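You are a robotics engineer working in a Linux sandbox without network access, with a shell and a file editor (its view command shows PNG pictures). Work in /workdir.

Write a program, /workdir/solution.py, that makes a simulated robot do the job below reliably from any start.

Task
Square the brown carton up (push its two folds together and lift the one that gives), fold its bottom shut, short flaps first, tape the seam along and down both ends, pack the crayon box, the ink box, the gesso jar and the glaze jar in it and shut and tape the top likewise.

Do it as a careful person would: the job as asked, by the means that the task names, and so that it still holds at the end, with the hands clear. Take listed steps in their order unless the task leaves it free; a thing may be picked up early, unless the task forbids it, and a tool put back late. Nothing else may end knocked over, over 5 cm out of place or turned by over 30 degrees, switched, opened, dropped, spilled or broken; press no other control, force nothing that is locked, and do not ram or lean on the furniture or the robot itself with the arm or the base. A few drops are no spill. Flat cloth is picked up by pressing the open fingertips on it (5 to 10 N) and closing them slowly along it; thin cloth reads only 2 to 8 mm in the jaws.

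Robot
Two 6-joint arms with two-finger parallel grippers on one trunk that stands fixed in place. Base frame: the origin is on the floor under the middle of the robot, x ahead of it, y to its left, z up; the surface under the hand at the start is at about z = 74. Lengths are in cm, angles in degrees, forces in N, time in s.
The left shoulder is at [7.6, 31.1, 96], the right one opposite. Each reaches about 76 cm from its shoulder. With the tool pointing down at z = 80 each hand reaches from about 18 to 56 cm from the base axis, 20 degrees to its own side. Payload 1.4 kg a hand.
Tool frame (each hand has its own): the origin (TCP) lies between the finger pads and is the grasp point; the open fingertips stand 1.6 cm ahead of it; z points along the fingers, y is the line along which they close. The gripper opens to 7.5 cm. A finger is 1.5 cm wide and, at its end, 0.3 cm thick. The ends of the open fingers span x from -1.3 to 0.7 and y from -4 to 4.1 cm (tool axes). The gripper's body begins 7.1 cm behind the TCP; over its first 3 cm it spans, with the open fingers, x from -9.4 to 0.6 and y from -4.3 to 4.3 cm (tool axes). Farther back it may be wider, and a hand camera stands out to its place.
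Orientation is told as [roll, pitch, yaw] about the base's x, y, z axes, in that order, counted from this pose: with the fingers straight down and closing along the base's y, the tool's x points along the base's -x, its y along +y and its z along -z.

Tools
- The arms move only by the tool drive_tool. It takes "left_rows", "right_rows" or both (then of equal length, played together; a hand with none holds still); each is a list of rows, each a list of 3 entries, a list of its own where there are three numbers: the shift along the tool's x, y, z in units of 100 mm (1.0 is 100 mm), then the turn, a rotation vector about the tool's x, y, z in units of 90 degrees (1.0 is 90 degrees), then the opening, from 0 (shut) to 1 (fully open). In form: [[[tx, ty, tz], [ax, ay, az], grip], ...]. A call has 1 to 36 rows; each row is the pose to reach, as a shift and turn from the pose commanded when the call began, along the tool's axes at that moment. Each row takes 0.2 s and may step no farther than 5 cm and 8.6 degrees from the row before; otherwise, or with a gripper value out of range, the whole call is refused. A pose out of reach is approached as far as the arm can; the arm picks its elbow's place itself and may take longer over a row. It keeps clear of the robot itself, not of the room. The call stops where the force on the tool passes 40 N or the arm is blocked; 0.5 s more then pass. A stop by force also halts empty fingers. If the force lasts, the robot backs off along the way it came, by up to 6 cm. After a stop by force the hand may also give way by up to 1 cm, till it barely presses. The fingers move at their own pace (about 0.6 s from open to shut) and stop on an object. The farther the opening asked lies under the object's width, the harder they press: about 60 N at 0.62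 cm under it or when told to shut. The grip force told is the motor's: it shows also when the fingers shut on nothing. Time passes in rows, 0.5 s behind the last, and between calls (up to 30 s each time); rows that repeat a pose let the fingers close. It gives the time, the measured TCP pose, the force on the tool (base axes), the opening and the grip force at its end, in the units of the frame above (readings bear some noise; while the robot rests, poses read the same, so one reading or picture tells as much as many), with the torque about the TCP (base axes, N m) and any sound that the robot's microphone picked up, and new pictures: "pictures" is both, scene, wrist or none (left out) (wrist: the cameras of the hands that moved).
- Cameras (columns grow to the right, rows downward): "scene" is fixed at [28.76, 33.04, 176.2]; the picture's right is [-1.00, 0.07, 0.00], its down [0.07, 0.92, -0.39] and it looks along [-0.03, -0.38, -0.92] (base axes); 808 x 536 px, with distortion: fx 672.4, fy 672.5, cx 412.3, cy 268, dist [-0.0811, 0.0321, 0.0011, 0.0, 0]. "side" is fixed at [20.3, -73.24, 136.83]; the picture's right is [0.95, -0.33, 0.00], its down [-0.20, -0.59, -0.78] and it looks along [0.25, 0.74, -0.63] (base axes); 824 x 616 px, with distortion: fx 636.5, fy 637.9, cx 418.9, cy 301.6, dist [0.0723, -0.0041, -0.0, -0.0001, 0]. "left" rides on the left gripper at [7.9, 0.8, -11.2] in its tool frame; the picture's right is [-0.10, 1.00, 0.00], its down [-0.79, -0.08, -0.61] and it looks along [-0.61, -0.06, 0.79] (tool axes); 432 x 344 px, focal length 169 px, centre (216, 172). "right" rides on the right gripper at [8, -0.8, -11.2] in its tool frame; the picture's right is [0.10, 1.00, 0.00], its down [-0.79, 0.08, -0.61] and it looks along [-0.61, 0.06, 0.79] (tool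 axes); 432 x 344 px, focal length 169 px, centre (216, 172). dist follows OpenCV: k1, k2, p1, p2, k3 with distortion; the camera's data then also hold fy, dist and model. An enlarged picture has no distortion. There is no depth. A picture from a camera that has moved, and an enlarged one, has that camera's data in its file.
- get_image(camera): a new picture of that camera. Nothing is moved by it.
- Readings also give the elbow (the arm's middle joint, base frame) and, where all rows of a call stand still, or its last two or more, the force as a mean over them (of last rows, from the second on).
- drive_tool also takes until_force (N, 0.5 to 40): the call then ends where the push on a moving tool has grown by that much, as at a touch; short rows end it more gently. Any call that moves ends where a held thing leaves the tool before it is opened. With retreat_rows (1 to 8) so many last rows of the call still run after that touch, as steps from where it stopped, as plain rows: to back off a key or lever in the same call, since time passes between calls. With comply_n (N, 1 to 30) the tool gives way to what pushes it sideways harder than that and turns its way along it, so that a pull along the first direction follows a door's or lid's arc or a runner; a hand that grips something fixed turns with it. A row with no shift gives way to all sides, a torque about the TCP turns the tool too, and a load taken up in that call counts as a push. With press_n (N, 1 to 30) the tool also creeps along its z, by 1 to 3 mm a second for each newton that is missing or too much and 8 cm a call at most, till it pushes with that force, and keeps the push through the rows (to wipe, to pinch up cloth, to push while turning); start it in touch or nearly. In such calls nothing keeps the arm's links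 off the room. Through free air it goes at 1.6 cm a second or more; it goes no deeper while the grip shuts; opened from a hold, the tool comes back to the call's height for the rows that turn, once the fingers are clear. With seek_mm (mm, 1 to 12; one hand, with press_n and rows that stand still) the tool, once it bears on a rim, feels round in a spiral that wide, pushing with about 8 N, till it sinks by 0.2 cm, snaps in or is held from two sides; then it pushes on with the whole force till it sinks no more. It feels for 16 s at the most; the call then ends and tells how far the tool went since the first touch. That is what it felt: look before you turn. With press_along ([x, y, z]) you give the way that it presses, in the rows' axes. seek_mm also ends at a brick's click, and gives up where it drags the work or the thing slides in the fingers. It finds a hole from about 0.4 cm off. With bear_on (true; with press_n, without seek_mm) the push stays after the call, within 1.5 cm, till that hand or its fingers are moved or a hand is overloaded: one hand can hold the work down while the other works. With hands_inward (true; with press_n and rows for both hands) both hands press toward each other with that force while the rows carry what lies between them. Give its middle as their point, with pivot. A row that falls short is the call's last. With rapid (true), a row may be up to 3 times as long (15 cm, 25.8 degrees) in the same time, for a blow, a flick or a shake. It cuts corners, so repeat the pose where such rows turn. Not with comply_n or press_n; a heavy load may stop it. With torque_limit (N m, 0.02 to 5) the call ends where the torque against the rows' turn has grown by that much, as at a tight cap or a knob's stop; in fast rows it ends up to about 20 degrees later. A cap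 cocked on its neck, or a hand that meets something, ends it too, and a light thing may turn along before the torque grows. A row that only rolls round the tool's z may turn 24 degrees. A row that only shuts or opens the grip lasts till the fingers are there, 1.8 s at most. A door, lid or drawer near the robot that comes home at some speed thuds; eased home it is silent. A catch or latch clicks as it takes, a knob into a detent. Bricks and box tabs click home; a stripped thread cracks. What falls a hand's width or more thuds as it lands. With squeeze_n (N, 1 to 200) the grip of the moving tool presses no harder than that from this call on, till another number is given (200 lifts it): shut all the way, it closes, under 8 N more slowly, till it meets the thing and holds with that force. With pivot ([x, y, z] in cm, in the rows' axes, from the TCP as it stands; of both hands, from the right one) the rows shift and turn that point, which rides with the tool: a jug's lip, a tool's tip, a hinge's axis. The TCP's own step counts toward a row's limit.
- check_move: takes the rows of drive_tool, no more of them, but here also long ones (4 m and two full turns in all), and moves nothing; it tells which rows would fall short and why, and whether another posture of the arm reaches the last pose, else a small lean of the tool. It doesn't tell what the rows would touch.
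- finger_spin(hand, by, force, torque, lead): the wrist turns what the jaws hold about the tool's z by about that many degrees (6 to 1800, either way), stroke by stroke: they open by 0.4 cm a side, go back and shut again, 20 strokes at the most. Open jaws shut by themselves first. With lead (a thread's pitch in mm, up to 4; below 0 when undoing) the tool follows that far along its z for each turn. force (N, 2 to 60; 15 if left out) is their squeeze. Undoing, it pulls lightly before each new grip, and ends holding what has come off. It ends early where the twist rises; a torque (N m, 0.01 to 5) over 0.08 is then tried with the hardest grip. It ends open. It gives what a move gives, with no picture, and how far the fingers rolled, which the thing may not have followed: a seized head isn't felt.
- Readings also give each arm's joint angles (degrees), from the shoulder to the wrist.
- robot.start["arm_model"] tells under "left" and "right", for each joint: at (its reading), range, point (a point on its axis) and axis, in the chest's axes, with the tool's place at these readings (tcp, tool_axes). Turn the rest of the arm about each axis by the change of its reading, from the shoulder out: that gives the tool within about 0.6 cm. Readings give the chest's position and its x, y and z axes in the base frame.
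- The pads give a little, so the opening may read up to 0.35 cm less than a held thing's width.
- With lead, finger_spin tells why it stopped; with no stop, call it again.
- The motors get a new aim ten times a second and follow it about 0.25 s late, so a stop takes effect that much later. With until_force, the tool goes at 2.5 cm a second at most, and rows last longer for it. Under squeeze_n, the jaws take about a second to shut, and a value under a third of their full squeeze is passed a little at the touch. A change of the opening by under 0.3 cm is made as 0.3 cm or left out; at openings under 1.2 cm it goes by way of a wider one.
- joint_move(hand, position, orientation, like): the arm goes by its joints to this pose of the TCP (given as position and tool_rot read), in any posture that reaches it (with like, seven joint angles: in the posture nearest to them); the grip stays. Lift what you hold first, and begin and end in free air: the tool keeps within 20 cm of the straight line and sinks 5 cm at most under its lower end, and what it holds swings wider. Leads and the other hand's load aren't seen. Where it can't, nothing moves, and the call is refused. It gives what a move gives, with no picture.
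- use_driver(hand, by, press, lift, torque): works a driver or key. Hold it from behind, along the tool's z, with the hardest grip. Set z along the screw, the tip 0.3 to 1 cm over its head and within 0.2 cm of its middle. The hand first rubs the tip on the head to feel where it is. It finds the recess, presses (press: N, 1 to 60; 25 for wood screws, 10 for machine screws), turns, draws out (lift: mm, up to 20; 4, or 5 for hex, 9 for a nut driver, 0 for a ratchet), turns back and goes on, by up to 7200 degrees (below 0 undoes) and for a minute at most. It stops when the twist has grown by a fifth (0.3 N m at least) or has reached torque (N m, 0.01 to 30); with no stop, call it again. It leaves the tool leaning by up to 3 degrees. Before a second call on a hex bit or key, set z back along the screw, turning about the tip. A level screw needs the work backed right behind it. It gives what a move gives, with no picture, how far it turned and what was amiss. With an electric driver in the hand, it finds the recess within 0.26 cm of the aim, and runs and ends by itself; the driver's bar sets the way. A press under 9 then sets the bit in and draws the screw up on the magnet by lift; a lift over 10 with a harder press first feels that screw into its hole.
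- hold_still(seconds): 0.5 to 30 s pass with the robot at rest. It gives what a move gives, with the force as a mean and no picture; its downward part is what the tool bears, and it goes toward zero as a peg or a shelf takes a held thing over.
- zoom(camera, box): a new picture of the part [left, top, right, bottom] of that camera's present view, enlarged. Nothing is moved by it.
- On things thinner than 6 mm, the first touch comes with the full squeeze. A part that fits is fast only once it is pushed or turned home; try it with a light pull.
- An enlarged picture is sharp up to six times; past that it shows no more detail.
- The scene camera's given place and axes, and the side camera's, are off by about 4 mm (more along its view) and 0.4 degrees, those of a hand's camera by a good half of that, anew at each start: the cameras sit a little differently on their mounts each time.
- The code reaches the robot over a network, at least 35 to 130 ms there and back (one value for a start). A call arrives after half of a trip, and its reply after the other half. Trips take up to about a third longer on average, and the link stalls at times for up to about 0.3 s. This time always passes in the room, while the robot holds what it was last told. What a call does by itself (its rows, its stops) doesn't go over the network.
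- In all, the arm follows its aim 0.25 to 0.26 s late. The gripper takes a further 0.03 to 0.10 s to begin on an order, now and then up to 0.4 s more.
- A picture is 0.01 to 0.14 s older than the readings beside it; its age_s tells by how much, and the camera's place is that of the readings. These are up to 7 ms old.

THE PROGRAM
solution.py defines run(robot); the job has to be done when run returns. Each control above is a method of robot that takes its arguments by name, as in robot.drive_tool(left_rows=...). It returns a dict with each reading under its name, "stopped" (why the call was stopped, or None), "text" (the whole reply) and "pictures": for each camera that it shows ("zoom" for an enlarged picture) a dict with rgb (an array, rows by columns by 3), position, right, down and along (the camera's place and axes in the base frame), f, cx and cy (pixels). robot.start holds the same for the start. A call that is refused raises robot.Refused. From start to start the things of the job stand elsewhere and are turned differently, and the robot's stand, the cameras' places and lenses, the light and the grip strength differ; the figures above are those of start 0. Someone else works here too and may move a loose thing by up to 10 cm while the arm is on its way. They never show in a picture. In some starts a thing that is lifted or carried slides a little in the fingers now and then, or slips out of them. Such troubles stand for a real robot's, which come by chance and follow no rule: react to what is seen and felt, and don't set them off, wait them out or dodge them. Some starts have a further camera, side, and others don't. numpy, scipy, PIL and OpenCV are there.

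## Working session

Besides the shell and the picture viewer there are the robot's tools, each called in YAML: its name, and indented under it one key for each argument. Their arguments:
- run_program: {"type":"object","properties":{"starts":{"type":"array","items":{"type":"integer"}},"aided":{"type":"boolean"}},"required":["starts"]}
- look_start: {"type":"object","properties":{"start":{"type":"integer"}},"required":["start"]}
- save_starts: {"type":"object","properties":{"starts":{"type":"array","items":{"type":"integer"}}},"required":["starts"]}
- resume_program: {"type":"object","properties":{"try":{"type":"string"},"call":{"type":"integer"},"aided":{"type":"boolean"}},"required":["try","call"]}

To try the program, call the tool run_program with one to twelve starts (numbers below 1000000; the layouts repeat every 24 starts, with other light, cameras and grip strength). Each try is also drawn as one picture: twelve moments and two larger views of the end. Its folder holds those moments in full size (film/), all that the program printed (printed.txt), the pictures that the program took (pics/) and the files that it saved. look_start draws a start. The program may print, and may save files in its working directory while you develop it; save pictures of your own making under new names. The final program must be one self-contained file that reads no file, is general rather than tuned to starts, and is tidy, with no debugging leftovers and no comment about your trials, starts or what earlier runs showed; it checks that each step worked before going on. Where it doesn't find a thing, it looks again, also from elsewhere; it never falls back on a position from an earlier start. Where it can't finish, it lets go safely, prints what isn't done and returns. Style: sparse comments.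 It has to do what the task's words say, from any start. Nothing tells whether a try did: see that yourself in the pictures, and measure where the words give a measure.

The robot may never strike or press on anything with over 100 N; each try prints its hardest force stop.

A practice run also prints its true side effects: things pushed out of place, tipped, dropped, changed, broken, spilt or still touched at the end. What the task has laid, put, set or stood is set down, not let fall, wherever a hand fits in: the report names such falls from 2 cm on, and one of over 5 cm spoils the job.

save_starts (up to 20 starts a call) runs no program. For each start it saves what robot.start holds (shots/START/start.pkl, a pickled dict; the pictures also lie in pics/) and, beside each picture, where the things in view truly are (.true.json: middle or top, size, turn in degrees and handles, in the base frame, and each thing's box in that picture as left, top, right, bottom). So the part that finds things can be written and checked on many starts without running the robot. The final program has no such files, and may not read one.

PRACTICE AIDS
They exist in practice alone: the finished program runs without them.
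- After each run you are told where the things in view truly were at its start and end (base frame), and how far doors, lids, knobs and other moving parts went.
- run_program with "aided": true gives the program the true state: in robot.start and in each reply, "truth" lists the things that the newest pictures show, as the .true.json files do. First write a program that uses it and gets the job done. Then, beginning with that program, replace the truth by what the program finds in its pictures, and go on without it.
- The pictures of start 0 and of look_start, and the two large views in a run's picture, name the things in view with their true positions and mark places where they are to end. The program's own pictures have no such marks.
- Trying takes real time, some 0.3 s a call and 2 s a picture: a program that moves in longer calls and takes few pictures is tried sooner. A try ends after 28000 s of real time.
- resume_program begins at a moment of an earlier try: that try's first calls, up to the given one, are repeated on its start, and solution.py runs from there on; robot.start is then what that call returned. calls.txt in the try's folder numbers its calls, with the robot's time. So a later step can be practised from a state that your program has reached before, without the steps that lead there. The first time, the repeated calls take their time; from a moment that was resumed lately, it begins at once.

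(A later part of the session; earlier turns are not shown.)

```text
truly, at the start (base frame, cm): crayon box middle [53.8, 15.8, 75.2], turned -109.0 degrees; brown carton inside top [41.0, -6.6, 82.3], turned -95.0 degrees; ink box middle [64.2, 21.2, 75.8], turned 71.0 degrees; gesso jar middle [40.4, 10.9, 76.0], turned 117.0 degrees; glaze jar middle [39.7, 23.2, 76.0], turned 3.0 degrees; brown carton left bottom flap middle [37.0, -3.3, 74.8], turned to 0.0 degrees (shut 90.0, open 0.0); brown carton front bottom flap middle [36.4, -6.2, 74.2], turned to 0.0 degrees (shut 90.0, open 0.0); brown carton back bottom flap middle [35.1, -22.2, 75.1], turned to 0.0 degrees (shut 90.0, open 0.0); brown carton left wall middle [45.7, -4.0, 74.8], turned to 2.0 degrees (shut 90.0, open 0.0); brown carton right bottom flap middle [35.2, -25.2, 74.5], turned to -0.0 degrees (shut 90.0, open 0.0); brown carton back wall middle [44.2, -22.9, 75.1], turned to 178.0 degrees (shut 90.0, open 0.0); brown carton right wall middle [43.9, -25.9, 74.5], turned to 2.0 degrees (shut 90.0, open 0.0); brown carton left top flap middle [54.4, -4.7, 74.8], turned to 0.0 degrees (shut 90.0, open 0.0); brown carton front top flap middle [54.6, -7.7, 74.2], turned to 0.0 degrees (shut 90.0, open 0.0); brown carton back top flap middle [53.3, -23.7, 75.1], turned to 0.0 degrees (shut 90.0, open 0.0); brown carton right top flap middle [52.6, -26.6, 74.5], turned to -0.0 degrees (shut 90.0, open 0.0)
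truly, at the end (base frame, cm): brown carton middle [48.3, -10.1, 79.2], turned -50.0 degrees; crayon box middle [41.3, -9.2, 75.9], turned -53.0 degrees; brown carton inside top [42.0, -15.4, 74.8], turned -50.0 degrees; ink box middle [36.3, -12.8, 76.5], turned 132.0 degrees; gesso jar middle [47.3, -16.2, 76.7], turned 69.0 degrees; glaze jar middle [44.3, -22.7, 76.7], turned -107.0 degrees; ledge peg middle [37.5, -74.0, 75.8], turned -90.0 degrees; easel top rail middle [50.0, -54.5, 74.7], turned 0.0 degrees; easel mast middle [50.4, -60.0, 74.6], turned -90.0 degrees; ledge peg middle [37.5, -78.5, 75.8], turned -90.0 degrees; easel upright middle [50.5, -65.0, 74.7], turned -90.0 degrees; easel upright middle [50.5, -70.0, 74.7], turned -90.0 degrees; red tape gun middle [52.3, -41.9, 76.9], turned -4.0 degrees; brass rail nut middle [37.5, -84.0, 74.7], turned 180.0 degrees; brown carton back wall middle [35.8, -20.7, 79.2], turned to 90.2 degrees (shut 90.0, open 0.0); brown carton back top flap middle [38.9, -18.1, 84.3], turned to 90.1 degrees (shut 90.0, open 0.0)
truly, parts that move: brown carton left bottom flap turns from 90 (shut) to 0 (open) degrees: 0 at the start, 0 to 116.1 on the way, 89.7 at the end; brown carton front bottom flap turns from 90 (shut) to 0 (open) degrees: 0 at the start, -1.4 to 90.3 on the way, 90 at the end; brown carton back bottom flap turns from 90 (shut) to 0 (open) degrees: 0 at the start, -1 to 90.3 on the way, 90 at the end; brown carton left wall turns from 90 (shut) to 0 (open) degrees: 2 at the start, 2 to 135 on the way, 89.8 at the end; brown carton right bottom flap turns from 90 (shut) to 0 (open) degrees: -0 at the start, -0 to 117.3 on the way, 89.7 at the end; brown carton back wall turns from 90 (shut)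 to 0 (open) degrees: 178 at the start, 45 to 178 on the way, 90.2 at the end; brown carton right wall turns from 90 (shut) to 0 (open) degrees: 2 at the start, 2 to 135 on the way, 89.8 at the end; brown carton left top flap turns from 90 (shut) to 0 (open) degrees: 0 at the start, -0.7 to 116.6 on the way, 90 at the end
ok 527 1218 1580

start 607: the program ran to its end; ended at 1241 s after 517 calls; force stops 0; side effects: none; picture: runs/091_start607/film.png
truly, at the start (base frame, cm): brown carton middle [44.0, -13.5, 74.2], turned -90.0 degrees; crayon box middle [43.5, 7.5, 75.2], turned -87.0 degrees; brown carton inside top [39.5, -13.5, 82.3], turned -90.0 degrees; ink box middle [59.3, 7.1, 75.8], turned 42.0 degrees; gesso jar middle [34.0, 4.0, 76.0], turned -90.0 degrees; glaze jar middle [30.6, 11.7, 76.0], turned 129.0 degrees; brown carton front bottom flap middle [34.9, -13.5, 74.2], turned to 0.0 degrees (shut 90.0, open 0.0); brown carton left bottom flap middle [35.3, -10.5, 74.8], turned to 0.0 degrees (shut 90.0, open 0.0); brown carton left wall middle [44.0, -10.5, 74.8], turned to 2.0 degrees (shut 90.0, open 0.0); brown carton back bottom flap middle [34.9, -29.5, 75.1], turned to 0.0 degrees (shut 90.0, open 0.0); brown carton back wall middle [44.0, -29.5, 75.1], turned to 178.0 degrees (shut 90.0, open 0.0); brown carton right bottom flap middle [35.2, -32.5, 74.5], turned to -0.0 degrees (shut 90.0, open 0.0); brown carton right wall middle [44.0, -32.5, 74.5], turned to 2.0 degrees (shut 90.0, open 0.0); brown carton left top flap middle [52.7, -10.5, 74.8], turned to 0.0 degrees (shut 90.0, open 0.0); brown carton front top flap middle [53.1, -13.5, 74.2], turned to 0.0 degrees (shut 90.0, open 0.0); brown carton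 back top flap middle [53.1, -29.5, 75.1], turned to 0.0 degrees (shut 90.0, open 0.0)
truly, at the end (base frame, cm): brown carton middle [47.0, -11.1, 79.2], turned -50.0 degrees; crayon box middle [40.3, -10.4, 75.9], turned -54.0 degrees; brown carton inside top [40.7, -16.4, 74.8], turned -50.0 degrees; ink box middle [35.1, -13.9, 76.5], turned 131.0 degrees; gesso jar middle [45.9, -17.0, 76.7], turned 163.0 degrees; glaze jar middle [42.7, -23.2, 76.7], turned 16.0 degrees; red tape gun middle [46.0, -50.9, 76.9], turned 0.0 degrees; easel top rail middle [45.0, -64.5, 74.7], turned 0.0 degrees; easel mast middle [45.4, -70.0, 74.6], turned -90.0 degrees; easel upright middle [45.5, -75.0, 74.7], turned -90.0 degrees; ledge peg middle [32.5, -84.0, 75.8], turned -90.0 degrees; brown carton back wall middle [34.5, -21.7, 79.2], turned to 90.2 degrees (shut 90.0, open 0.0); easel upright middle [45.5, -80.0, 74.7], turned -90.0 degrees; brown carton back top flap middle [37.6, -19.1, 84.3], turned to 90.1 degrees (shut 90.0, open 0.0); ledge peg middle [32.5, -88.5, 75.8], turned -90.0 degrees; brown carton right top flap middle [45.3, -21.9, 83.9], turned to 90.0 degrees (shut 90.0, open 0.0)
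truly, parts that move: brown carton front bottom flap turns from 90 (shut) to 0 (open) degrees: 0 at the start, -1 to 90.3 on the way, 90 at the end; brown carton left bottom flap turns from 90 (shut) to 0 (open) degrees: 0 at the start, 0 to 117.1 on the way, 89.7 at the end; brown carton left wall turns from 90 (shut) to 0 (open) degrees: 2 at the start, 2 to 135 on the way, 89.8 at the end; brown carton back bottom flap turns from 90 (shut) to 0 (open) degrees: 0 at the start, -1.2 to 90.3 on the way, 90 at the end; brown carton back wall turns from 90 (shut) to 0 (open) degrees: 178 at the start, 45 to 178 on the way, 90.2 at the end; brown carton right bottom flap turns from 90 (shut) to 0 (open) degrees: -0 at the start, -0 to 117.5 on the way, 89.7 at the end; brown carton right wall turns from 90 (shut) to 0 (open) degrees: 2 at the start, 2 to 135 on the way, 89.8 at the end; brown carton left top flap turns from 90 (shut) to 0 (open) degrees: 0 at the start, -1.5 to 116.4 on the way, 89.9 at the end
ok 517 1240 1720

start 608: the program ran to its end; ended at 605 s after 237 calls; force stops 0; side effects: none; picture: runs/091_start608/film.png
truly, at the start (base frame, cm): brown carton middle [54.0, -18.5, 74.2], turned -90.0 degrees; crayon box middle [53.5, 2.5, 75.2], turned -87.0 degrees; brown carton inside top [49.5, -18.5, 82.3], turned -90.0 degrees; ink box middle [65.6, 0.9, 75.8], turned -54.0 degrees; gesso jar middle [45.6, -1.1, 76.0], turned -52.0 degrees; glaze jar middle [45.2, 9.5, 76.0], turned -74.0 degrees; brown carton back bottom flap middle [44.9, -34.5, 75.1], turned to 0.0 degrees (shut 90.0, open 0.0); brown carton front bottom flap middle [44.9, -18.5, 74.2], turned to 0.0 degrees (shut 90.0, open 0.0); brown carton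 left bottom flap middle [45.3, -15.5, 74.8], turned to 0.0 degrees (shut 90.0, open 0.0); brown carton right bottom flap middle [45.2, -37.5, 74.5], turned to -0.0 degrees (shut 90.0, open 0.0); brown carton back wall middle [54.0, -34.5, 75.1], turned to 178.0 degrees (shut 90.0, open 0.0); brown carton left wall middle [54.0, -15.5, 74.8], turned to 2.0 degrees (shut 90.0, open 0.0); brown carton right wall middle [54.0, -37.5, 74.5], turned to 2.0 degrees (shut 90.0, open 0.0); brown carton back top flap middle [63.1, -34.5, 75.1], turned to 0.0 degrees (shut 90.0, open 0.0); brown carton front top flap middle [63.1, -18.5, 74.2], turned to 0.0 degrees (shut 90.0, open 0.0); brown carton left top flap middle [62.7, -15.5, 74.8], turned to 0.0 degrees (shut 90.0, open 0.0)
truly, at the end (base frame, cm): brown carton middle [41.1, -28.5, 87.1], turned -40.0 degrees; crayon box middle [53.5, 2.5, 75.2], turned -87.0 degrees; brown carton inside top [46.3, -22.2, 91.6], turned -40.0 degrees; ink box middle [65.6, 0.9, 75.8], turned -54.0 degrees; gesso jar middle [45.6, -0.8, 76.0], turned -54.0 degrees; glaze jar middle [45.2, 9.5, 76.0], turned -74.0 degrees; brown carton front bottom flap middle [43.1, -26.1, 94.8], turned to 50.0 degrees (shut 90.0, open 0.0); brown carton left bottom flap middle [40.8, -17.7, 92.0], turned to 87.2 degrees (shut 90.0, open 0.0); brown carton back bottom flap middle [49.5, -18.3, 94.8], turned to 50.3 degrees (shut 90.0, open 0.0); brown carton left wall middle [37.7, -15.1, 87.1], turned to 89.9 degrees (shut 90.0, open 0.0); brown carton back wall middle [51.5, -15.9, 87.1], turned to 90.1 degrees (shut 90.0, open 0.0); brown carton right bottom flap middle [51.8, -26.8, 92.0], turned to 87.1 degrees (shut 90.0, open 0.0); brown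 carton left top flap middle [37.7, -15.1, 78.4], turned to -0.0 degrees (shut 90.0, open 0.0); brown carton right wall middle [54.9, -29.4, 87.1], turned to 89.9 degrees (shut 90.0, open 0.0); brown carton front top flap middle [41.1, -28.5, 78.0], turned to 0.5 degrees (shut 90.0, open 0.0); brown carton back top flap middle [51.5, -15.9, 78.0], turned to 0.4 degrees (shut 90.0, open 0.0)
truly, parts that move: brown carton back bottom flap turns from 90 (shut) to 0 (open) degrees: 0 at the start, -1.2 to 90.3 on the way, 50.3 at the end; brown carton front bottom flap turns from 90 (shut) to 0 (open) degrees: 0 at the start, -0.7 to 90.3 on the way, 50 at the end; brown carton left bottom flap turns from 90 (shut) to 0 (open) degrees: 0 at the start, 0 to 123.3 on the way, 87.2 at the end; brown carton right bottom flap turns from 90 (shut) to 0 (open) degrees: -0 at the start, -0 to 117.7 on the way, 87.1 at the end; brown carton back wall turns from 90 (shut) to 0 (open) degrees: 178 at the start, 45 to 178 on the way, 90.1 at the end; brown carton left wall turns from 90 (shut) to 0 (open) degrees: 2 at the start, 2 to 135 on the way, 89.9 at the end; brown carton right wall turns from 90 (shut) to 0 (open) degrees: 2 at the start, 2 to 135 on the way, 89.9 at the end; brown carton back top flap turns from 90 (shut) to 0 (open) degrees: 0 at the start, 0 to 2.4 on the way, 0.4 at the end
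FAILED 6 Trouble('it did not work in several tries')

start 609: the program ran to its end; ended at 1467 s after 627 calls; force stops 0; side effects: none; picture: runs/091_start609/film.png
truly, at the start (base frame, cm): brown carton middle [51.0, -7.7, 74.2], turned -92.0 degrees; crayon box middle [49.2, 14.3, 75.2], turned -65.0 degrees; brown carton inside top [46.5, -7.6, 82.3], turned -92.0 degrees; ink box middle [63.3, 19.8, 75.8], turned 153.0 degrees; gesso jar middle [36.2, 10.1, 76.0], turned -54.0 degrees; glaze jar middle [36.6, 21.4, 76.0], turned -77.0 degrees; brown carton back bottom flap middle [41.3, -23.4, 75.1], turned to 0.0 degrees (shut 90.0, open 0.0); brown carton front bottom flap middle [41.9, -7.4, 74.2], turned to 0.0 degrees (shut 90.0, open 0.0); brown carton left bottom flap middle [42.3, -4.4, 74.8], turned to 0.0 degrees (shut 90.0, open 0.0); brown carton back wall middle [50.5, -23.7, 75.1], turned to 178.0 degrees (shut 90.0, open 0.0); brown carton left wall middle [51.1, -4.7, 74.8], turned to 2.0 degrees (shut 90.0, open 0.0); brown carton back top flap middle [59.6, -24.0, 75.1], turned to 0.0 degrees (shut 90.0, open 0.0); brown carton front top flap middle [60.1, -8.0, 74.2], turned to 0.0 degrees (shut 90.0, open 0.0); brown carton left top flap middle [59.8, -5.0, 74.8], turned to 0.0 degrees (shut 90.0, open 0.0); red tape gun middle [51.8, -42.1, 76.9], turned 2.0 degrees; leaflet middle [74.1, -11.5, 87.3], turned -90.0 degrees
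truly, at the end (base frame, cm): brown carton middle [47.5, -9.2, 79.2], turned -45.0 degrees; crayon box middle [40.4, -8.9, 75.9], turned -48.0 degrees; brown carton inside top [41.7, -14.9, 74.8], turned -45.0 degrees; ink box middle [35.6, -13.0, 76.5], turned -45.0 degrees; gesso jar middle [46.9, -15.1, 76.7], turned -96.0 degrees; glaze jar middle [43.9, -21.2, 76.7], turned -165.0 degrees; ledge peg middle [37.5, -74.0, 75.8], turned -90.0 degrees; easel top rail middle [50.0, -54.5, 74.7], turned 0.0 degrees; ledge peg middle [37.5, -78.5, 75.8], turned -90.0 degrees; easel mast middle [50.4, -60.0, 74.6], turned -90.0 degrees; easel upright middle [50.5, -65.0, 74.7], turned -90.0 degrees; easel upright middle [50.5, -70.0, 74.7], turned -90.0 degrees; red tape gun middle [51.6, -42.2, 76.9], turned 1.0 degrees; brass rail nut middle [37.5, -84.0, 74.7], turned 180.0 degrees; brown carton back wall middle [35.9, -20.7, 79.2], turned to 90.2 degrees (shut 90.0, open 0.0); brown carton back top flap middle [38.8, -17.8, 84.3], turned to 90.2 degrees (shut 90.0, open 0.0)
truly, parts that move: brown carton back bottom flap turns from 90 (shut) to 0 (open) degrees: 0 at the start, -1.5 to 90.3 on the way, 90 at the end; brown carton front bottom flap turns from 90 (shut) to 0 (open) degrees: 0 at the start, -2.2 to 90.3 on the way, 90 at the end; brown carton left bottom flap turns from 90 (shut) to 0 (open) degrees: 0 at the start, 0 to 115.3 on the way, 89.7 at the end; brown carton back wall turns from 90 (shut) to 0 (open) degrees: 178 at the start, 49.2 to 178 on the way, 90.2 at the end; brown carton left wall turns from 90 (shut) to 0 (open) degrees: 2 at the start, 2 to 130.8 on the way, 89.8 at the end; brown carton back top flap turns from 90 (shut)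 to 0 (open) degrees: 0 at the start, -1 to 90.3 on the way, 90.2 at the end; brown carton front top flap turns from 90 (shut) to 0 (open) degrees: 0 at the start, -0.3 to 90.3 on the way, 90.3 at the end; brown carton left top flap turns from 90 (shut) to 0 (open) degrees: 0 at the start, -1.7 to 116 on the way, 90 at the end
ok 627 1467 1862

start 610: the program ran to its end; ended at 1397 s after 631 calls; force stops 0; side effects: none; picture: runs/091_start610/film.png
truly, at the start (base frame, cm): crayon box middle [47.9, 21.8, 75.2], turned -105.0 degrees; brown carton inside top [44.5, -3.5, 82.3], turned -90.0 degrees; ink box middle [63.2, 22.0, 75.8], turned 147.0 degrees; gesso jar middle [60.6, 11.3, 76.0], turned 91.0 degrees; glaze jar middle [39.5, 24.4, 76.0], turned -179.0 degrees; brown carton front bottom flap middle [39.9, -3.5, 74.2], turned to 0.0 degrees (shut 90.0, open 0.0); brown carton left bottom flap middle [40.3, -0.5, 74.8], turned to 0.0 degrees (shut 90.0, open 0.0); brown carton back bottom flap middle [39.9, -19.5, 75.1], turned to 0.0 degrees (shut 90.0, open 0.0); brown carton right bottom flap middle [40.3, -22.5, 74.5], turned to -0.0 degrees (shut 90.0, open 0.0); brown carton left wall middle [49.0, -0.5, 74.8], turned to 2.0 degrees (shut 90.0, open 0.0); brown carton back wall middle [49.0, -19.5, 75.1], turned to 178.0 degrees (shut 90.0, open 0.0); brown carton right wall middle [49.0, -22.5, 74.5], turned to 2.0 degrees (shut 90.0, open 0.0); brown carton left top flap middle [57.7, -0.5, 74.8], turned to 0.0 degrees (shut 90.0, open 0.0); brown carton front top flap middle [58.1, -3.5, 74.2], turned to 0.0 degrees (shut 90.0, open 0.0); brown carton back top flap middle [58.1, -19.5, 75.1], turned to 0.0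 degrees (shut 90.0, open 0.0); brown carton right top flap middle [57.7, -22.5, 74.5], turned to -0.0 degrees (shut 90.0, open 0.0)
truly, at the end (base frame, cm): brown carton middle [46.7, -8.7, 79.2], turned -41.0 degrees; crayon box middle [40.3, -9.3, 75.9], turned -45.0 degrees; brown carton inside top [41.4, -14.9, 74.8], turned -41.0 degrees; ink box middle [35.3, -13.8, 76.5], turned -39.0 degrees; gesso jar middle [46.7, -14.8, 76.7], turned 54.0 degrees; glaze jar middle [44.7, -21.4, 76.7], turned 139.0 degrees; ledge peg middle [37.5, -74.0, 75.8], turned -90.0 degrees; ledge peg middle [37.5, -78.5, 75.8], turned -90.0 degrees; easel top rail middle [50.0, -54.5, 74.7], turned 0.0 degrees; easel mast middle [50.4, -60.0, 74.6], turned -90.0 degrees; easel upright middle [50.5, -65.0, 74.7], turned -90.0 degrees; easel upright middle [50.5, -70.0, 74.7], turned -90.0 degrees; brass rail nut middle [37.5, -84.0, 74.7], turned 180.0 degrees; brown carton back wall middle [36.1, -21.1, 79.2], turned to 90.3 degrees (shut 90.0, open 0.0); red tape gun middle [51.6, -41.3, 76.9], turned 0.0 degrees; brown carton back top flap middle [38.7, -18.1, 84.3], turned to 90.1 degrees (shut 90.0, open 0.0)
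truly, parts that move: brown carton front bottom flap turns from 90 (shut) to 0 (open) degrees: 0 at the start, -1.3 to 90.3 on the way, 90 at the end; brown carton left bottom flap turns from 90 (shut) to 0 (open) degrees: 0 at the start, 0 to 124.5 on the way, 89.7 at the end; brown carton back bottom flap turns from 90 (shut) to 0 (open) degrees: 0 at the start, -1 to 90.3 on the way, 90 at the end; brown carton right bottom flap turns from 90 (shut) to 0 (open) degrees: -0 at the start, -0 to 118.5 on the way, 89.7 at the end; brown carton left wall turns from 90 (shut) to 0 (open) degrees: 2 at the start, 2 to 135 on the way, 89.7 at the end; brown carton back wall turns from 90 (shut) to 0 (open) degrees: 178 at the start, 45 to 178 on the way, 90.3 at the end; brown carton right wall turns from 90 (shut) to 0 (open) degrees: 2 at the start, 2 to 135 on the way, 89.7 at the end; brown carton left top flap turns from 90 (shut) to 0 (open) degrees: 0 at the start, -1.9 to 115.3 on the way, 90 at the end
ok 631 1396 1844

start 611: the program ran to its end; ended at 1209 s after 526 calls; force stops 0; side effects: none; picture: runs/091_start611/film.png
truly, at the start (base frame, cm): crayon box middle [49.1, 6.5, 75.2], turned -94.0 degrees; brown carton inside top [37.8, -17.1, 82.3], turned -70.0 degrees; ink box middle [59.7, 10.7, 75.8], turned -24.0 degrees; gesso jar middle [39.1, 5.7, 76.0], turned -86.0 degrees; glaze jar middle [39.4, 14.0, 76.0], turned -21.0 degrees; brown carton left bottom flap middle [32.7, -15.8, 74.8], turned to 0.0 degrees (shut 90.0, open 0.0); brown carton front bottom flap middle [33.4, -18.7, 74.2], turned to 0.0 degrees (shut 90.0, open 0.0); brown carton left wall middle [40.9, -12.8, 74.8], turned to 2.0 degrees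 (shut 90.0, open 0.0); brown carton left top flap middle [49.1, -9.8, 74.8], turned to 0.0 degrees (shut 90.0, open 0.0); brown carton back bottom flap middle [38.8, -33.8, 75.1], turned to 0.0 degrees (shut 90.0, open 0.0); brown carton front top flap middle [50.5, -12.5, 74.2], turned to 0.0 degrees (shut 90.0, open 0.0); brown carton back wall middle [47.4, -30.6, 75.1], turned to 178.0 degrees (shut 90.0, open 0.0); brown carton right bottom flap middle [40.2, -36.5, 74.5], turned to -0.0 degrees (shut 90.0, open 0.0); brown carton right wall middle [48.5, -33.5, 74.5], turned to 2.0 degrees (shut 90.0, open 0.0); brown carton back top flap middle [56.0, -27.5, 75.1], turned to 0.0 degrees (shut 90.0, open 0.0); brown carton right top flap middle [56.7, -30.5, 74.5], turned to -0.0 degrees (shut 90.0, open 0.0)
truly, at the end (base frame, cm): brown carton middle [47.0, -10.2, 79.2], turned -45.0 degrees; crayon box middle [40.1, -10.2, 75.9], turned 131.0 degrees; brown carton inside top [41.2, -15.9, 74.8], turned -45.0 degrees; ink box middle [35.6, -14.2, 76.5], turned 136.0 degrees; gesso jar middle [36.0, -1.5, 76.0], turned -104.0 degrees; glaze jar middle [44.1, -22.5, 76.7], turned -68.0 degrees; easel top rail middle [50.0, -64.5, 74.7], turned 0.0 degrees; easel mast middle [50.4, -70.0, 74.6], turned -90.0 degrees; ledge peg middle [37.5, -84.0, 75.8], turned -90.0 degrees; brown carton back wall middle [35.4, -21.7, 79.2], turned to 90.3 degrees (shut 90.0, open 0.0); easel upright middle [50.5, -75.0, 74.7], turned -90.0 degrees; brown carton back top flap middle [38.3, -18.9, 84.3], turned to 90.1 degrees (shut 90.0, open 0.0); ledge peg middle [37.5, -88.5, 75.8], turned -90.0 degrees; brown carton right top flap middle [46.2, -21.0, 83.9], turned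 to 90.0 degrees (shut 90.0, open 0.0); easel upright middle [50.5, -80.0, 74.7], turned -90.0 degrees
truly, parts that move: brown carton left bottom flap turns from 90 (shut) to 0 (open) degrees: 0 at the start, 0 to 116.3 on the way, 89.7 at the end; brown carton front bottom flap turns from 90 (shut) to 0 (open) degrees: 0 at the start, -1 to 90.3 on the way, 90 at the end; brown carton left wall turns from 90 (shut) to 0 (open) degrees: 2 at the start, 2 to 135 on the way, 89.7 at the end; brown carton left top flap turns from 90 (shut) to 0 (open) degrees: 0 at the start, -1.5 to 115.4 on the way, 90 at the end; brown carton back bottom flap turns from 90 (shut) to 0 (open) degrees: 0 at the start, -1 to 90.3 on the way, 90 at the end; brown carton front top flap turns from 90 (shut) to 0 (open) degrees: 0 at the start, -0.7 to 90.3 on the way, 90.3 at the end; brown carton back wall turns from 90 (shut) to 0 (open) degrees: 178 at the start, 45 to 178 on the way, 90.3 at the end; brown carton right bottom flap turns from 90 (shut) to 0 (open) degrees: -0 at the start, -0 to 117.2 on the way, 89.8 at the end
ok 526 1208 1625
```

```bash
cd /workdir; ls runs | tail -15; echo; tail -60 runs/091_start608/notes.txt | cut -c1-220
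```

```text
088_start506
089_start509
090_start505
091_start600
091_start601
091_start602
091_start603
091_start604
091_start605
091_start606
091_start607
091_start608
091_start609
091_start610
091_start611

#77 t159   poor fit carton [ 47.4  -30.85   2.4   73.6   19.6    0.     0.     0.     0.  ] 0.09
#77 t159   poor fit carton [ 37.6 -16.    0.9  73.6  -1.2   0.    0.    0.    0. ] 0.18
#77 t159   see carton [ 45.75 -23.25   1.2   73.6   91.8    0.     0.     0.     0.  ] q 0.51 3 {}
#77 t159 == 2 turn its bottom up
#82 t191   see carton [ 45.75 -23.35   1.05  73.6   92.6    0.     0.     0.     0.  ] q 0.53 3 {}
#82 t191    . stances [ 46. -19.   0.] ((62, -5), 48, 0) ((62, 5), 33, 0)
#92 t216   poor fit carton [ 52.75 -16.65   3.    73.6   91.8    0.     0.     0.     0.  ] 0.11
#92 t216    . tip 202.42 -129.95
#92 t216   see carton [ 46.5  -19.    -1.05  73.6   89.     0.     0.     0.     0.  ] q 0.45 3 {}
#92 t216 == 3 fold the short bottom flaps
#97 t240   see carton [ 46.55 -19.    -1.2   73.6   89.     0.     0.     0.     0.  ] q 0.47 3 {}
#97 t240    . stances (38, 25, -0.5) (22, 17, -0.5)
#105 t267   see carton [ 46.65 -18.9   -1.05  73.6   89.     0.    70.     0.    74.  ] q 0.44 3 {}
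#105 t267 == 4 fold the near bottom flap
#110 t278   see carton [ 46.6 -18.9  -0.9  73.6  90.2   0.   70.    0.   74. ] q 0.42 3 {}
#110 t278    . tilt 10 None
#126 t317   see carton [ 47.4  -19.1   -1.05  73.6   90.    -2.    70.    42.    74.  ] q 0.38 3 {}
#126 t317 == 5 fold the far bottom flap
#130 t324   see carton [ 47.25 -19.05  -1.5   73.6   89.8   -2.    70.    42.    74.  ] q 0.37 3 {}
#130 t324    . tilt 20 [ 46. -22.  50.]
#144 t366   see carton [ 46.   -22.1   49.85  73.6   89.8   42.    70.    42.    74.  ] q 0.43 3 {}
#144 t366 == 6 tape the bottom
#148 t381   see tape gun [ 59.8 -55.2  -0.   73.6] q 0.68 2
#161 t403   see tape gun [ 52.83 -50.35  35.8   73.6 ] q 0.72 2
#172 t429   see carton [ 46.  -22.1  50.   73.6  90.2  42.   70.   42.   74. ] q 0.52 2 {}
#175 t429    . gauge [-0.1  0.1 -0.2  0.6  1.8  1.2  0.8] [0.67 0.   0.88] 3
#178 t439    . hold [-0.17  5.    0.14]
#179 t440 THUD drive_tool
#180 t441 STOP stopped in row 1 (right hand): the held thing left the tool; the commanded pose is now the measured one
#185 t458 PRINT Trying again: a move was cut short: stopped in row 1 (right hand): the held thing left the tool; the commanded pose is now the measured one.
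#190 t464   poor fit tape gun [ 69.11 -47.37  88.8   73.6 ] 0.13
#190 t464   poor fit tape gun [ 68.11 -47.17 112.4   73.6 ] 0.17
#190 t464    . fallen [(array([ 69.11, -47.37,  88.8 ,  73.6 ]), 0.13096100978673003), (array([ 68.11, -47.17, 112.4 ,  73.6 ]), 0.1727344707248261), (array([ 68.86, -47.02, 104.  ,  73.6 ]), 0.5686975513923219)]
#190 t464 PRINT Once more: there is no room or reach to lay the tape gun down.
#195 t495   see carton [ 46.05 -22.25  49.7   73.6   88.4   42.    70.    42.    74.  ] q 0.38 3 {}
#196 t504 PRINT Trying again: there is no room or reach to take the tape gun.
#201 t510   see carton [ 46.05 -22.3   50.15  73.6   89.2   50.    70.    50.    70.  ] q 0.47 3 {}
#202 t519 PRINT Trying again: there is no room or reach to take the tape gun.
#207 t526   see carton [ 46.1  -22.35  50.    73.6   89.6   50.    70.    50.    70.  ] q 0.46 3 {}
#208 t534 PRINT Trying again: there is no room or reach to take the tape gun.
#213 t541   see carton [ 46.1  -22.35  50.    73.6   89.6   50.    70.    50.    70.  ] q 0.47 3 {}
#214 t550 PRINT Trying again: there is no room or reach to take the tape gun.
#219 t557   see carton [ 46.1  -22.35  50.    73.6   89.6   50.    70.    50.    70.  ] q 0.47 3 {}
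#220 t566 PRINT Trying again: there is no room or reach to take the tape gun.
#225 t573   see carton [ 46.1  -22.35  50.15  73.6   89.6   50.    70.    50.    70.  ] q 0.48 3 {}
#226 t582 PRINT Trying again: there is no room or reach to take the tape gun.
#231 t588   see carton [ 46.1  -22.35  50.    73.6   89.4   50.    70.    50.    70.  ] q 0.46 3 {}
#232 t598 PRINT Trying again: there is no room or reach to take the tape gun.
#237 t604   see carton [ 46.05 -22.35  50.    73.6   89.4   50.    70.    50.    70.  ] q 0.46 3 {}
#237 t604 Traceback (most recent call last):
  File "solution.py", line 2209, in run
    STEPS[k][1](job)
    ~~~~~~~~~~~^^^^^
  File "solution.py", line 2043, in seal
    self.achieve(self.tape, self.seam_taped, 8)
    ~~~~~~~~~~~~^^^^^^^^^^^^^^^^^^^^^^^^^^^^^^^
  File "solution.py", line 1987, in achieve
    raise Trouble('it did not work in several tries')
<run_path>.Trouble: it did not work in several tries
```

```bash
cd /workdir; grep -n -i -E "gesso|inside|fallen|slip|left the|again" runs/091_start611/notes.txt | cut -c1-220 | head -70; cat runs/091_start611/printed.txt | tail -20
```

```text
82:#301 t732    . inside crayon box 0.80 0.55
97:#346 t815    . inside ink box 0.75 0.53
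98:#346 t815 == 12 pack the gesso jar
99:#348 t815   see gesso jar [38.6  5.5  0.  73.9] q 0.76 2
100:#352 t819   see gesso jar [38.75  5.55  0.   73.9 ] q 0.81 2
101:#357 t828 PRINT Trying again: the fingers missed the gesso jar.
102:#365 t839   poor fit gesso jar [38.5  14.45 41.5  73.9 ] 0.25
103:#365 t839    . fallen [(array([38.95, 13.75,  0.  , 73.9 ]), 0.0), (array([38.5 , 14.45, 41.5 , 73.9 ]), 0.0)]
104:#368 t847   poor fit gesso jar [ 38.1 -18.3 100.3  74.4] 0.16
105:#368 t847    . inside gesso jar 0.30 -0.53
106:#368 t847    . inside gesso jar 0.66 0.00
119:#399 t907    . inside glaze jar 0.89 0.18
ok 526 1208 1625
```

```bash
cd /workdir; sed -n 96,122p runs/091_start611/notes.txt | cut -c1-220; sed -n 346,372p runs/091_start611/calls.txt | cut -c1-200; cat src/h_hold.py
```

```text
#340 t805    . down (0.2, 1) [-0.02 -0.03 -0.32] 0.30 4.45
#346 t815    . inside ink box 0.75 0.53
#346 t815 == 12 pack the gesso jar
#348 t815   see gesso jar [38.6  5.5  0.  73.9] q 0.76 2
#352 t819   see gesso jar [38.75  5.55  0.   73.9 ] q 0.81 2
#357 t828 PRINT Trying again: the fingers missed the gesso jar.
#365 t839   poor fit gesso jar [38.5  14.45 41.5  73.9 ] 0.25
#365 t839    . fallen [(array([38.95, 13.75,  0.  , 73.9 ]), 0.0), (array([38.5 , 14.45, 41.5 , 73.9 ]), 0.0)]
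#368 t847   poor fit gesso jar [ 38.1 -18.3 100.3  74.4] 0.16
#368 t847    . inside gesso jar 0.30 -0.53
#368 t847    . inside gesso jar 0.66 0.00
#368 t847 == 13 pack the glaze jar
#370 t847   see glaze jar [38.9  13.75  0.   73.9 ] q 0.76 2
#374 t852   see glaze jar [39.   13.75  0.   73.9 ] q 0.78 2
#383 t867   poor fit carton [ 40.95 -20.15  10.3   73.9   91.     0.     0.     0.     0.  ] 0.00
#386 t873   see carton [ 40.95 -20.1   10.6   73.9   92.4    0.     0.     0.     0.  ] q 0.35 2 {}
#387 t879    . down (17.3, 0, 1.5) [-0.09  0.17 -0.22] 0.23 4.88
#388 t880    . down (15.8, 0) [-0.01  0.14 -0.07] 0.06 4.88
#389 t883    . down (11.8, 0.2) [-0.1  -0.07 -0.19] 0.21 4.88
#390 t885    . down (8, 0.4) [-0.12  0.11 -0.16] 0.20 4.88
#391 t886    . down (4.5, 1) [-0.19  0.24 -0.14] 0.21 4.88
#392 t888    . down (2, 1) [-0.17  0.18 -0.08] 0.16 4.88
#393 t890    . down (0.2, 1) [-0.19  0.18 -0.2 ] 0.26 4.88
#399 t907    . inside glaze jar 0.89 0.18
#399 t907 == 14 fold the short top flaps
#404 t916   see carton [ 40.9 -20.2   9.4  73.9  89.6   0.    0.    0.    0. ] q 0.47 3 {}
#405 t920    . stances (22, 17, -0.5) (22, 17, -0.5)
346 815.0 s zoom
347 815.2 s zoom
348 815.3 s zoom
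349 816.5 s drive_tool
350 819.3 s drive_tool
351 819.4 s zoom
352 819.4 s zoom
353 821.5 s drive_tool
354 822.8 s drive_tool
355 823.8 s drive_tool
356 824.8 s drive_tool
357 827.5 s drive_tool
358 828.9 s drive_tool
359 830.3 s drive_tool
360 832.8 s hold_still
361 836.2 s drive_tool
362 839.4 s drive_tool
363 839.5 s zoom
364 839.6 s zoom
365 839.6 s zoom
366 844.6 s drive_tool
367 847.4 s drive_tool
368 847.5 s zoom
369 847.7 s zoom
370 847.8 s zoom
371 849.0 s drive_tool
372 852.2 s drive_tool


# ---------------------------------------------------------------- picking up and setting down

# The middle of what the pads hold a low thing by.
PAD = np.array([-0.3, 0, 0.6])


def backed(T):
    """The pose from which a grip is approached."""
    return moved(T, 4 * EZ - 4 * T[:3, 2])


class Handler(Folder):
    astray = None

    def __init__(self, robot):
        super().__init__(robot)
        self.held = {}

    def opening(self, thing):
        return min(1.0, (thing.width + 3.2) / SPAN)

    def grip_room(self, side, thing, grip, blocks, x=None):
        T = thing.frame(x) @ grip
        above = carried(T, PALM)[:, 2] - PALM[:, 3] - self.table
        return min(above.min(), self.merit(side, [T, backed(T), moved(T, 8 * EZ)], blocks, self.opening(thing), load=PALM[:0]))

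    def hold(self, side, thing, grip):
        self.held[side], self.astray = (thing, grip), None
        self.rig.load[side] = carried(inv(grip), thing.balls)
        self.rig.weight[side] = thing.weight[0] * EZ, at(inv(grip), thing.weight[1])

    def unload(self, side):
        self.held.pop(side, None)
        self.rig.load[side], self.rig.weight[side] = None, (ZERO, ZERO)

    def holds(self, side):
        return side in self.held and self.rig.width(side) > self.held[side][0].width - 1.2

    def check_hold(self, side):
        if not self.holds(side):
            raise Trouble(f'the {self.held[side][0].name} slipped out of the fingers')

    def grasp(self, side, thing, pick_grip, squeeze=200):
        """Shuts the jaws on a thing; pick_grip() gives the hand's pose in its frame, for where it is now."""
        rig = self.rig
        self.park(OTHER[side])
        rig.grip[side] = self.opening(thing)
        self.hover(thing, lambda: {side: backed(thing.frame() @ pick_grip())})
        grip = pick_grip()
        T = thing.frame() @ grip
        rig.glide({side: backed(T)}, {side: moved(T, 2.5 * EZ)}, cm=1.5, rest=1)
        above, self.astray = rig.tcp(side), thing
        rig.glide({side: T}, cm=1, rest=1)
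        if apart(above, rig.tcp(side))[0] < 1.85:
            raise Trouble(f'the fingers came down on the {thing.name}')
        rig.settle({side: T}, {side: TIP}, 0.15)
        if not -0.7 < rig.jaws(side, 0.0, squeeze_n=squeeze) - thing.width < 0.9:
            raise Trouble(f'the fingers missed the {thing.name}')
        self.hold(side, thing, grip)
        return grip

    def lift(self, side):
        T = self.rig.aim(side)
        self.rig.glide({side: moved(T, 2 * EZ)}, cm=0.4, deg=2, rest=1)
        self.check_hold(side)
        self.rig.glide({side: moved(T, 8 * EZ)}, cm=1.5)
        self.check_hold(side)

    def let_go(self, side, opening):
        self.unload(side)
        self.rig.glide({side: self.rig.tcp(side)}, rest=1)
        self.rig.jaws(side, opening)

    def set_down(self, side, x=None):
        """Sets what the hand holds on the table, by default where it came from, if need be turned a little."""
        rig, (thing, grip) = self.rig, self.held[side]
        places = [(thing.x if x is None else x) + [0, 0, turn, 0] for turn in (0, 4, -4, 8, -8, 14, -14)]
        x = best(places, lambda x: self.grip_room(side, thing, grip, [], x), 0.3)[1]
        T = thing.frame(x) @ grip
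        self.travel(side, moved(T, 8 * EZ))
        rig.glide({side: moved(T, 2 * EZ)}, cm=1.5)
        self.check_hold(side)
        rig.glide({side: moved(T, -0.3 * EZ)}, cm=0.4, rest=1)
        self.let_go(side, self.opening(thing))
        thing.x = x
        rig.glide({side: moved(T, 3 * EZ)}, {side: backed(T)}, cm=1.5)

    def recover(self):
        """Frees both hands, backs them away from what they may touch, and finds what they had."""
        for side, (thing, grip) in list(self.held.items()):
            if not self.holds(side):
                thing.x[:2], self.astray = (self.rig.stop[side] @ inv(grip))[:2, 3], thing
                self.unload(side)
        self.withdraw()
        for side, (thing, _) in list(self.held.items()):
            self.set_down(side)
            self.astray = thing
        thing, self.astray = self.astray, None
        if thing:
            self.find_fallen(thing)

    def find_fallen(self, thing):
        self.rig.wait(2)
        for swerve in (0, 40, -30):
            views = self.look_round(np.r_[thing.x[:2], self.table], 32, swerve)
            self.carton.x = self.carton.fit(views, 6, 9)[0]
            fits = []
            for way in ways_of(thing):
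                way.x = thing.x.copy()
                way.x, quality = self.fit(way, views, *((18, 180) if thing is self.gun else (14, 90)))
                fits.append((quality, way))
            quality, found = max(fits, key=lambda entry: entry[0])
            note('fallen', [(way.x, q) for q, way in fits])
            if quality > FOUND * (1.1 if thing is self.gun else 1.5):
                return vars(thing).update(vars(found))
            if thing in self.loose and self.inside(thing):
                return self.loose.remove(thing)
        self.see(thing)

    def inside(self, thing):
        """Whether the thing is seen in the carton: at rest on its floor, or else by its colour."""
        floor = Thing.frame(self.carton)
        self.park('left')
        self.watch('right', floor[:3, 3], bearing(self.rig.arm['right'].base - floor[:3, 3]), (3, 10))
        view, walls = self.rig.view('right', floor[:3, 3], 16), self.carton.parts()
        for way in ways_of(thing):
            way.x = self.carton.x[:4] + [0, 0, 90, 0.5]
            edge, colour, _ = way.shape(way.fit([view], 9, 90, walls)[0], walls).quality([view])
            note('inside', thing.name, edge, colour)
            if edge > 1.5 * FOUND and colour > -0.5:
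                return True
        X, Y = np.mgrid[-7.5:8:0.5, -10.5:11:0.5]
        return (view.sample(view.colour(thing.colour), at(floor, np.dstack([X, Y, np.full(X.shape, 3.5)]))) > 0).sum() / 4 > 12
```

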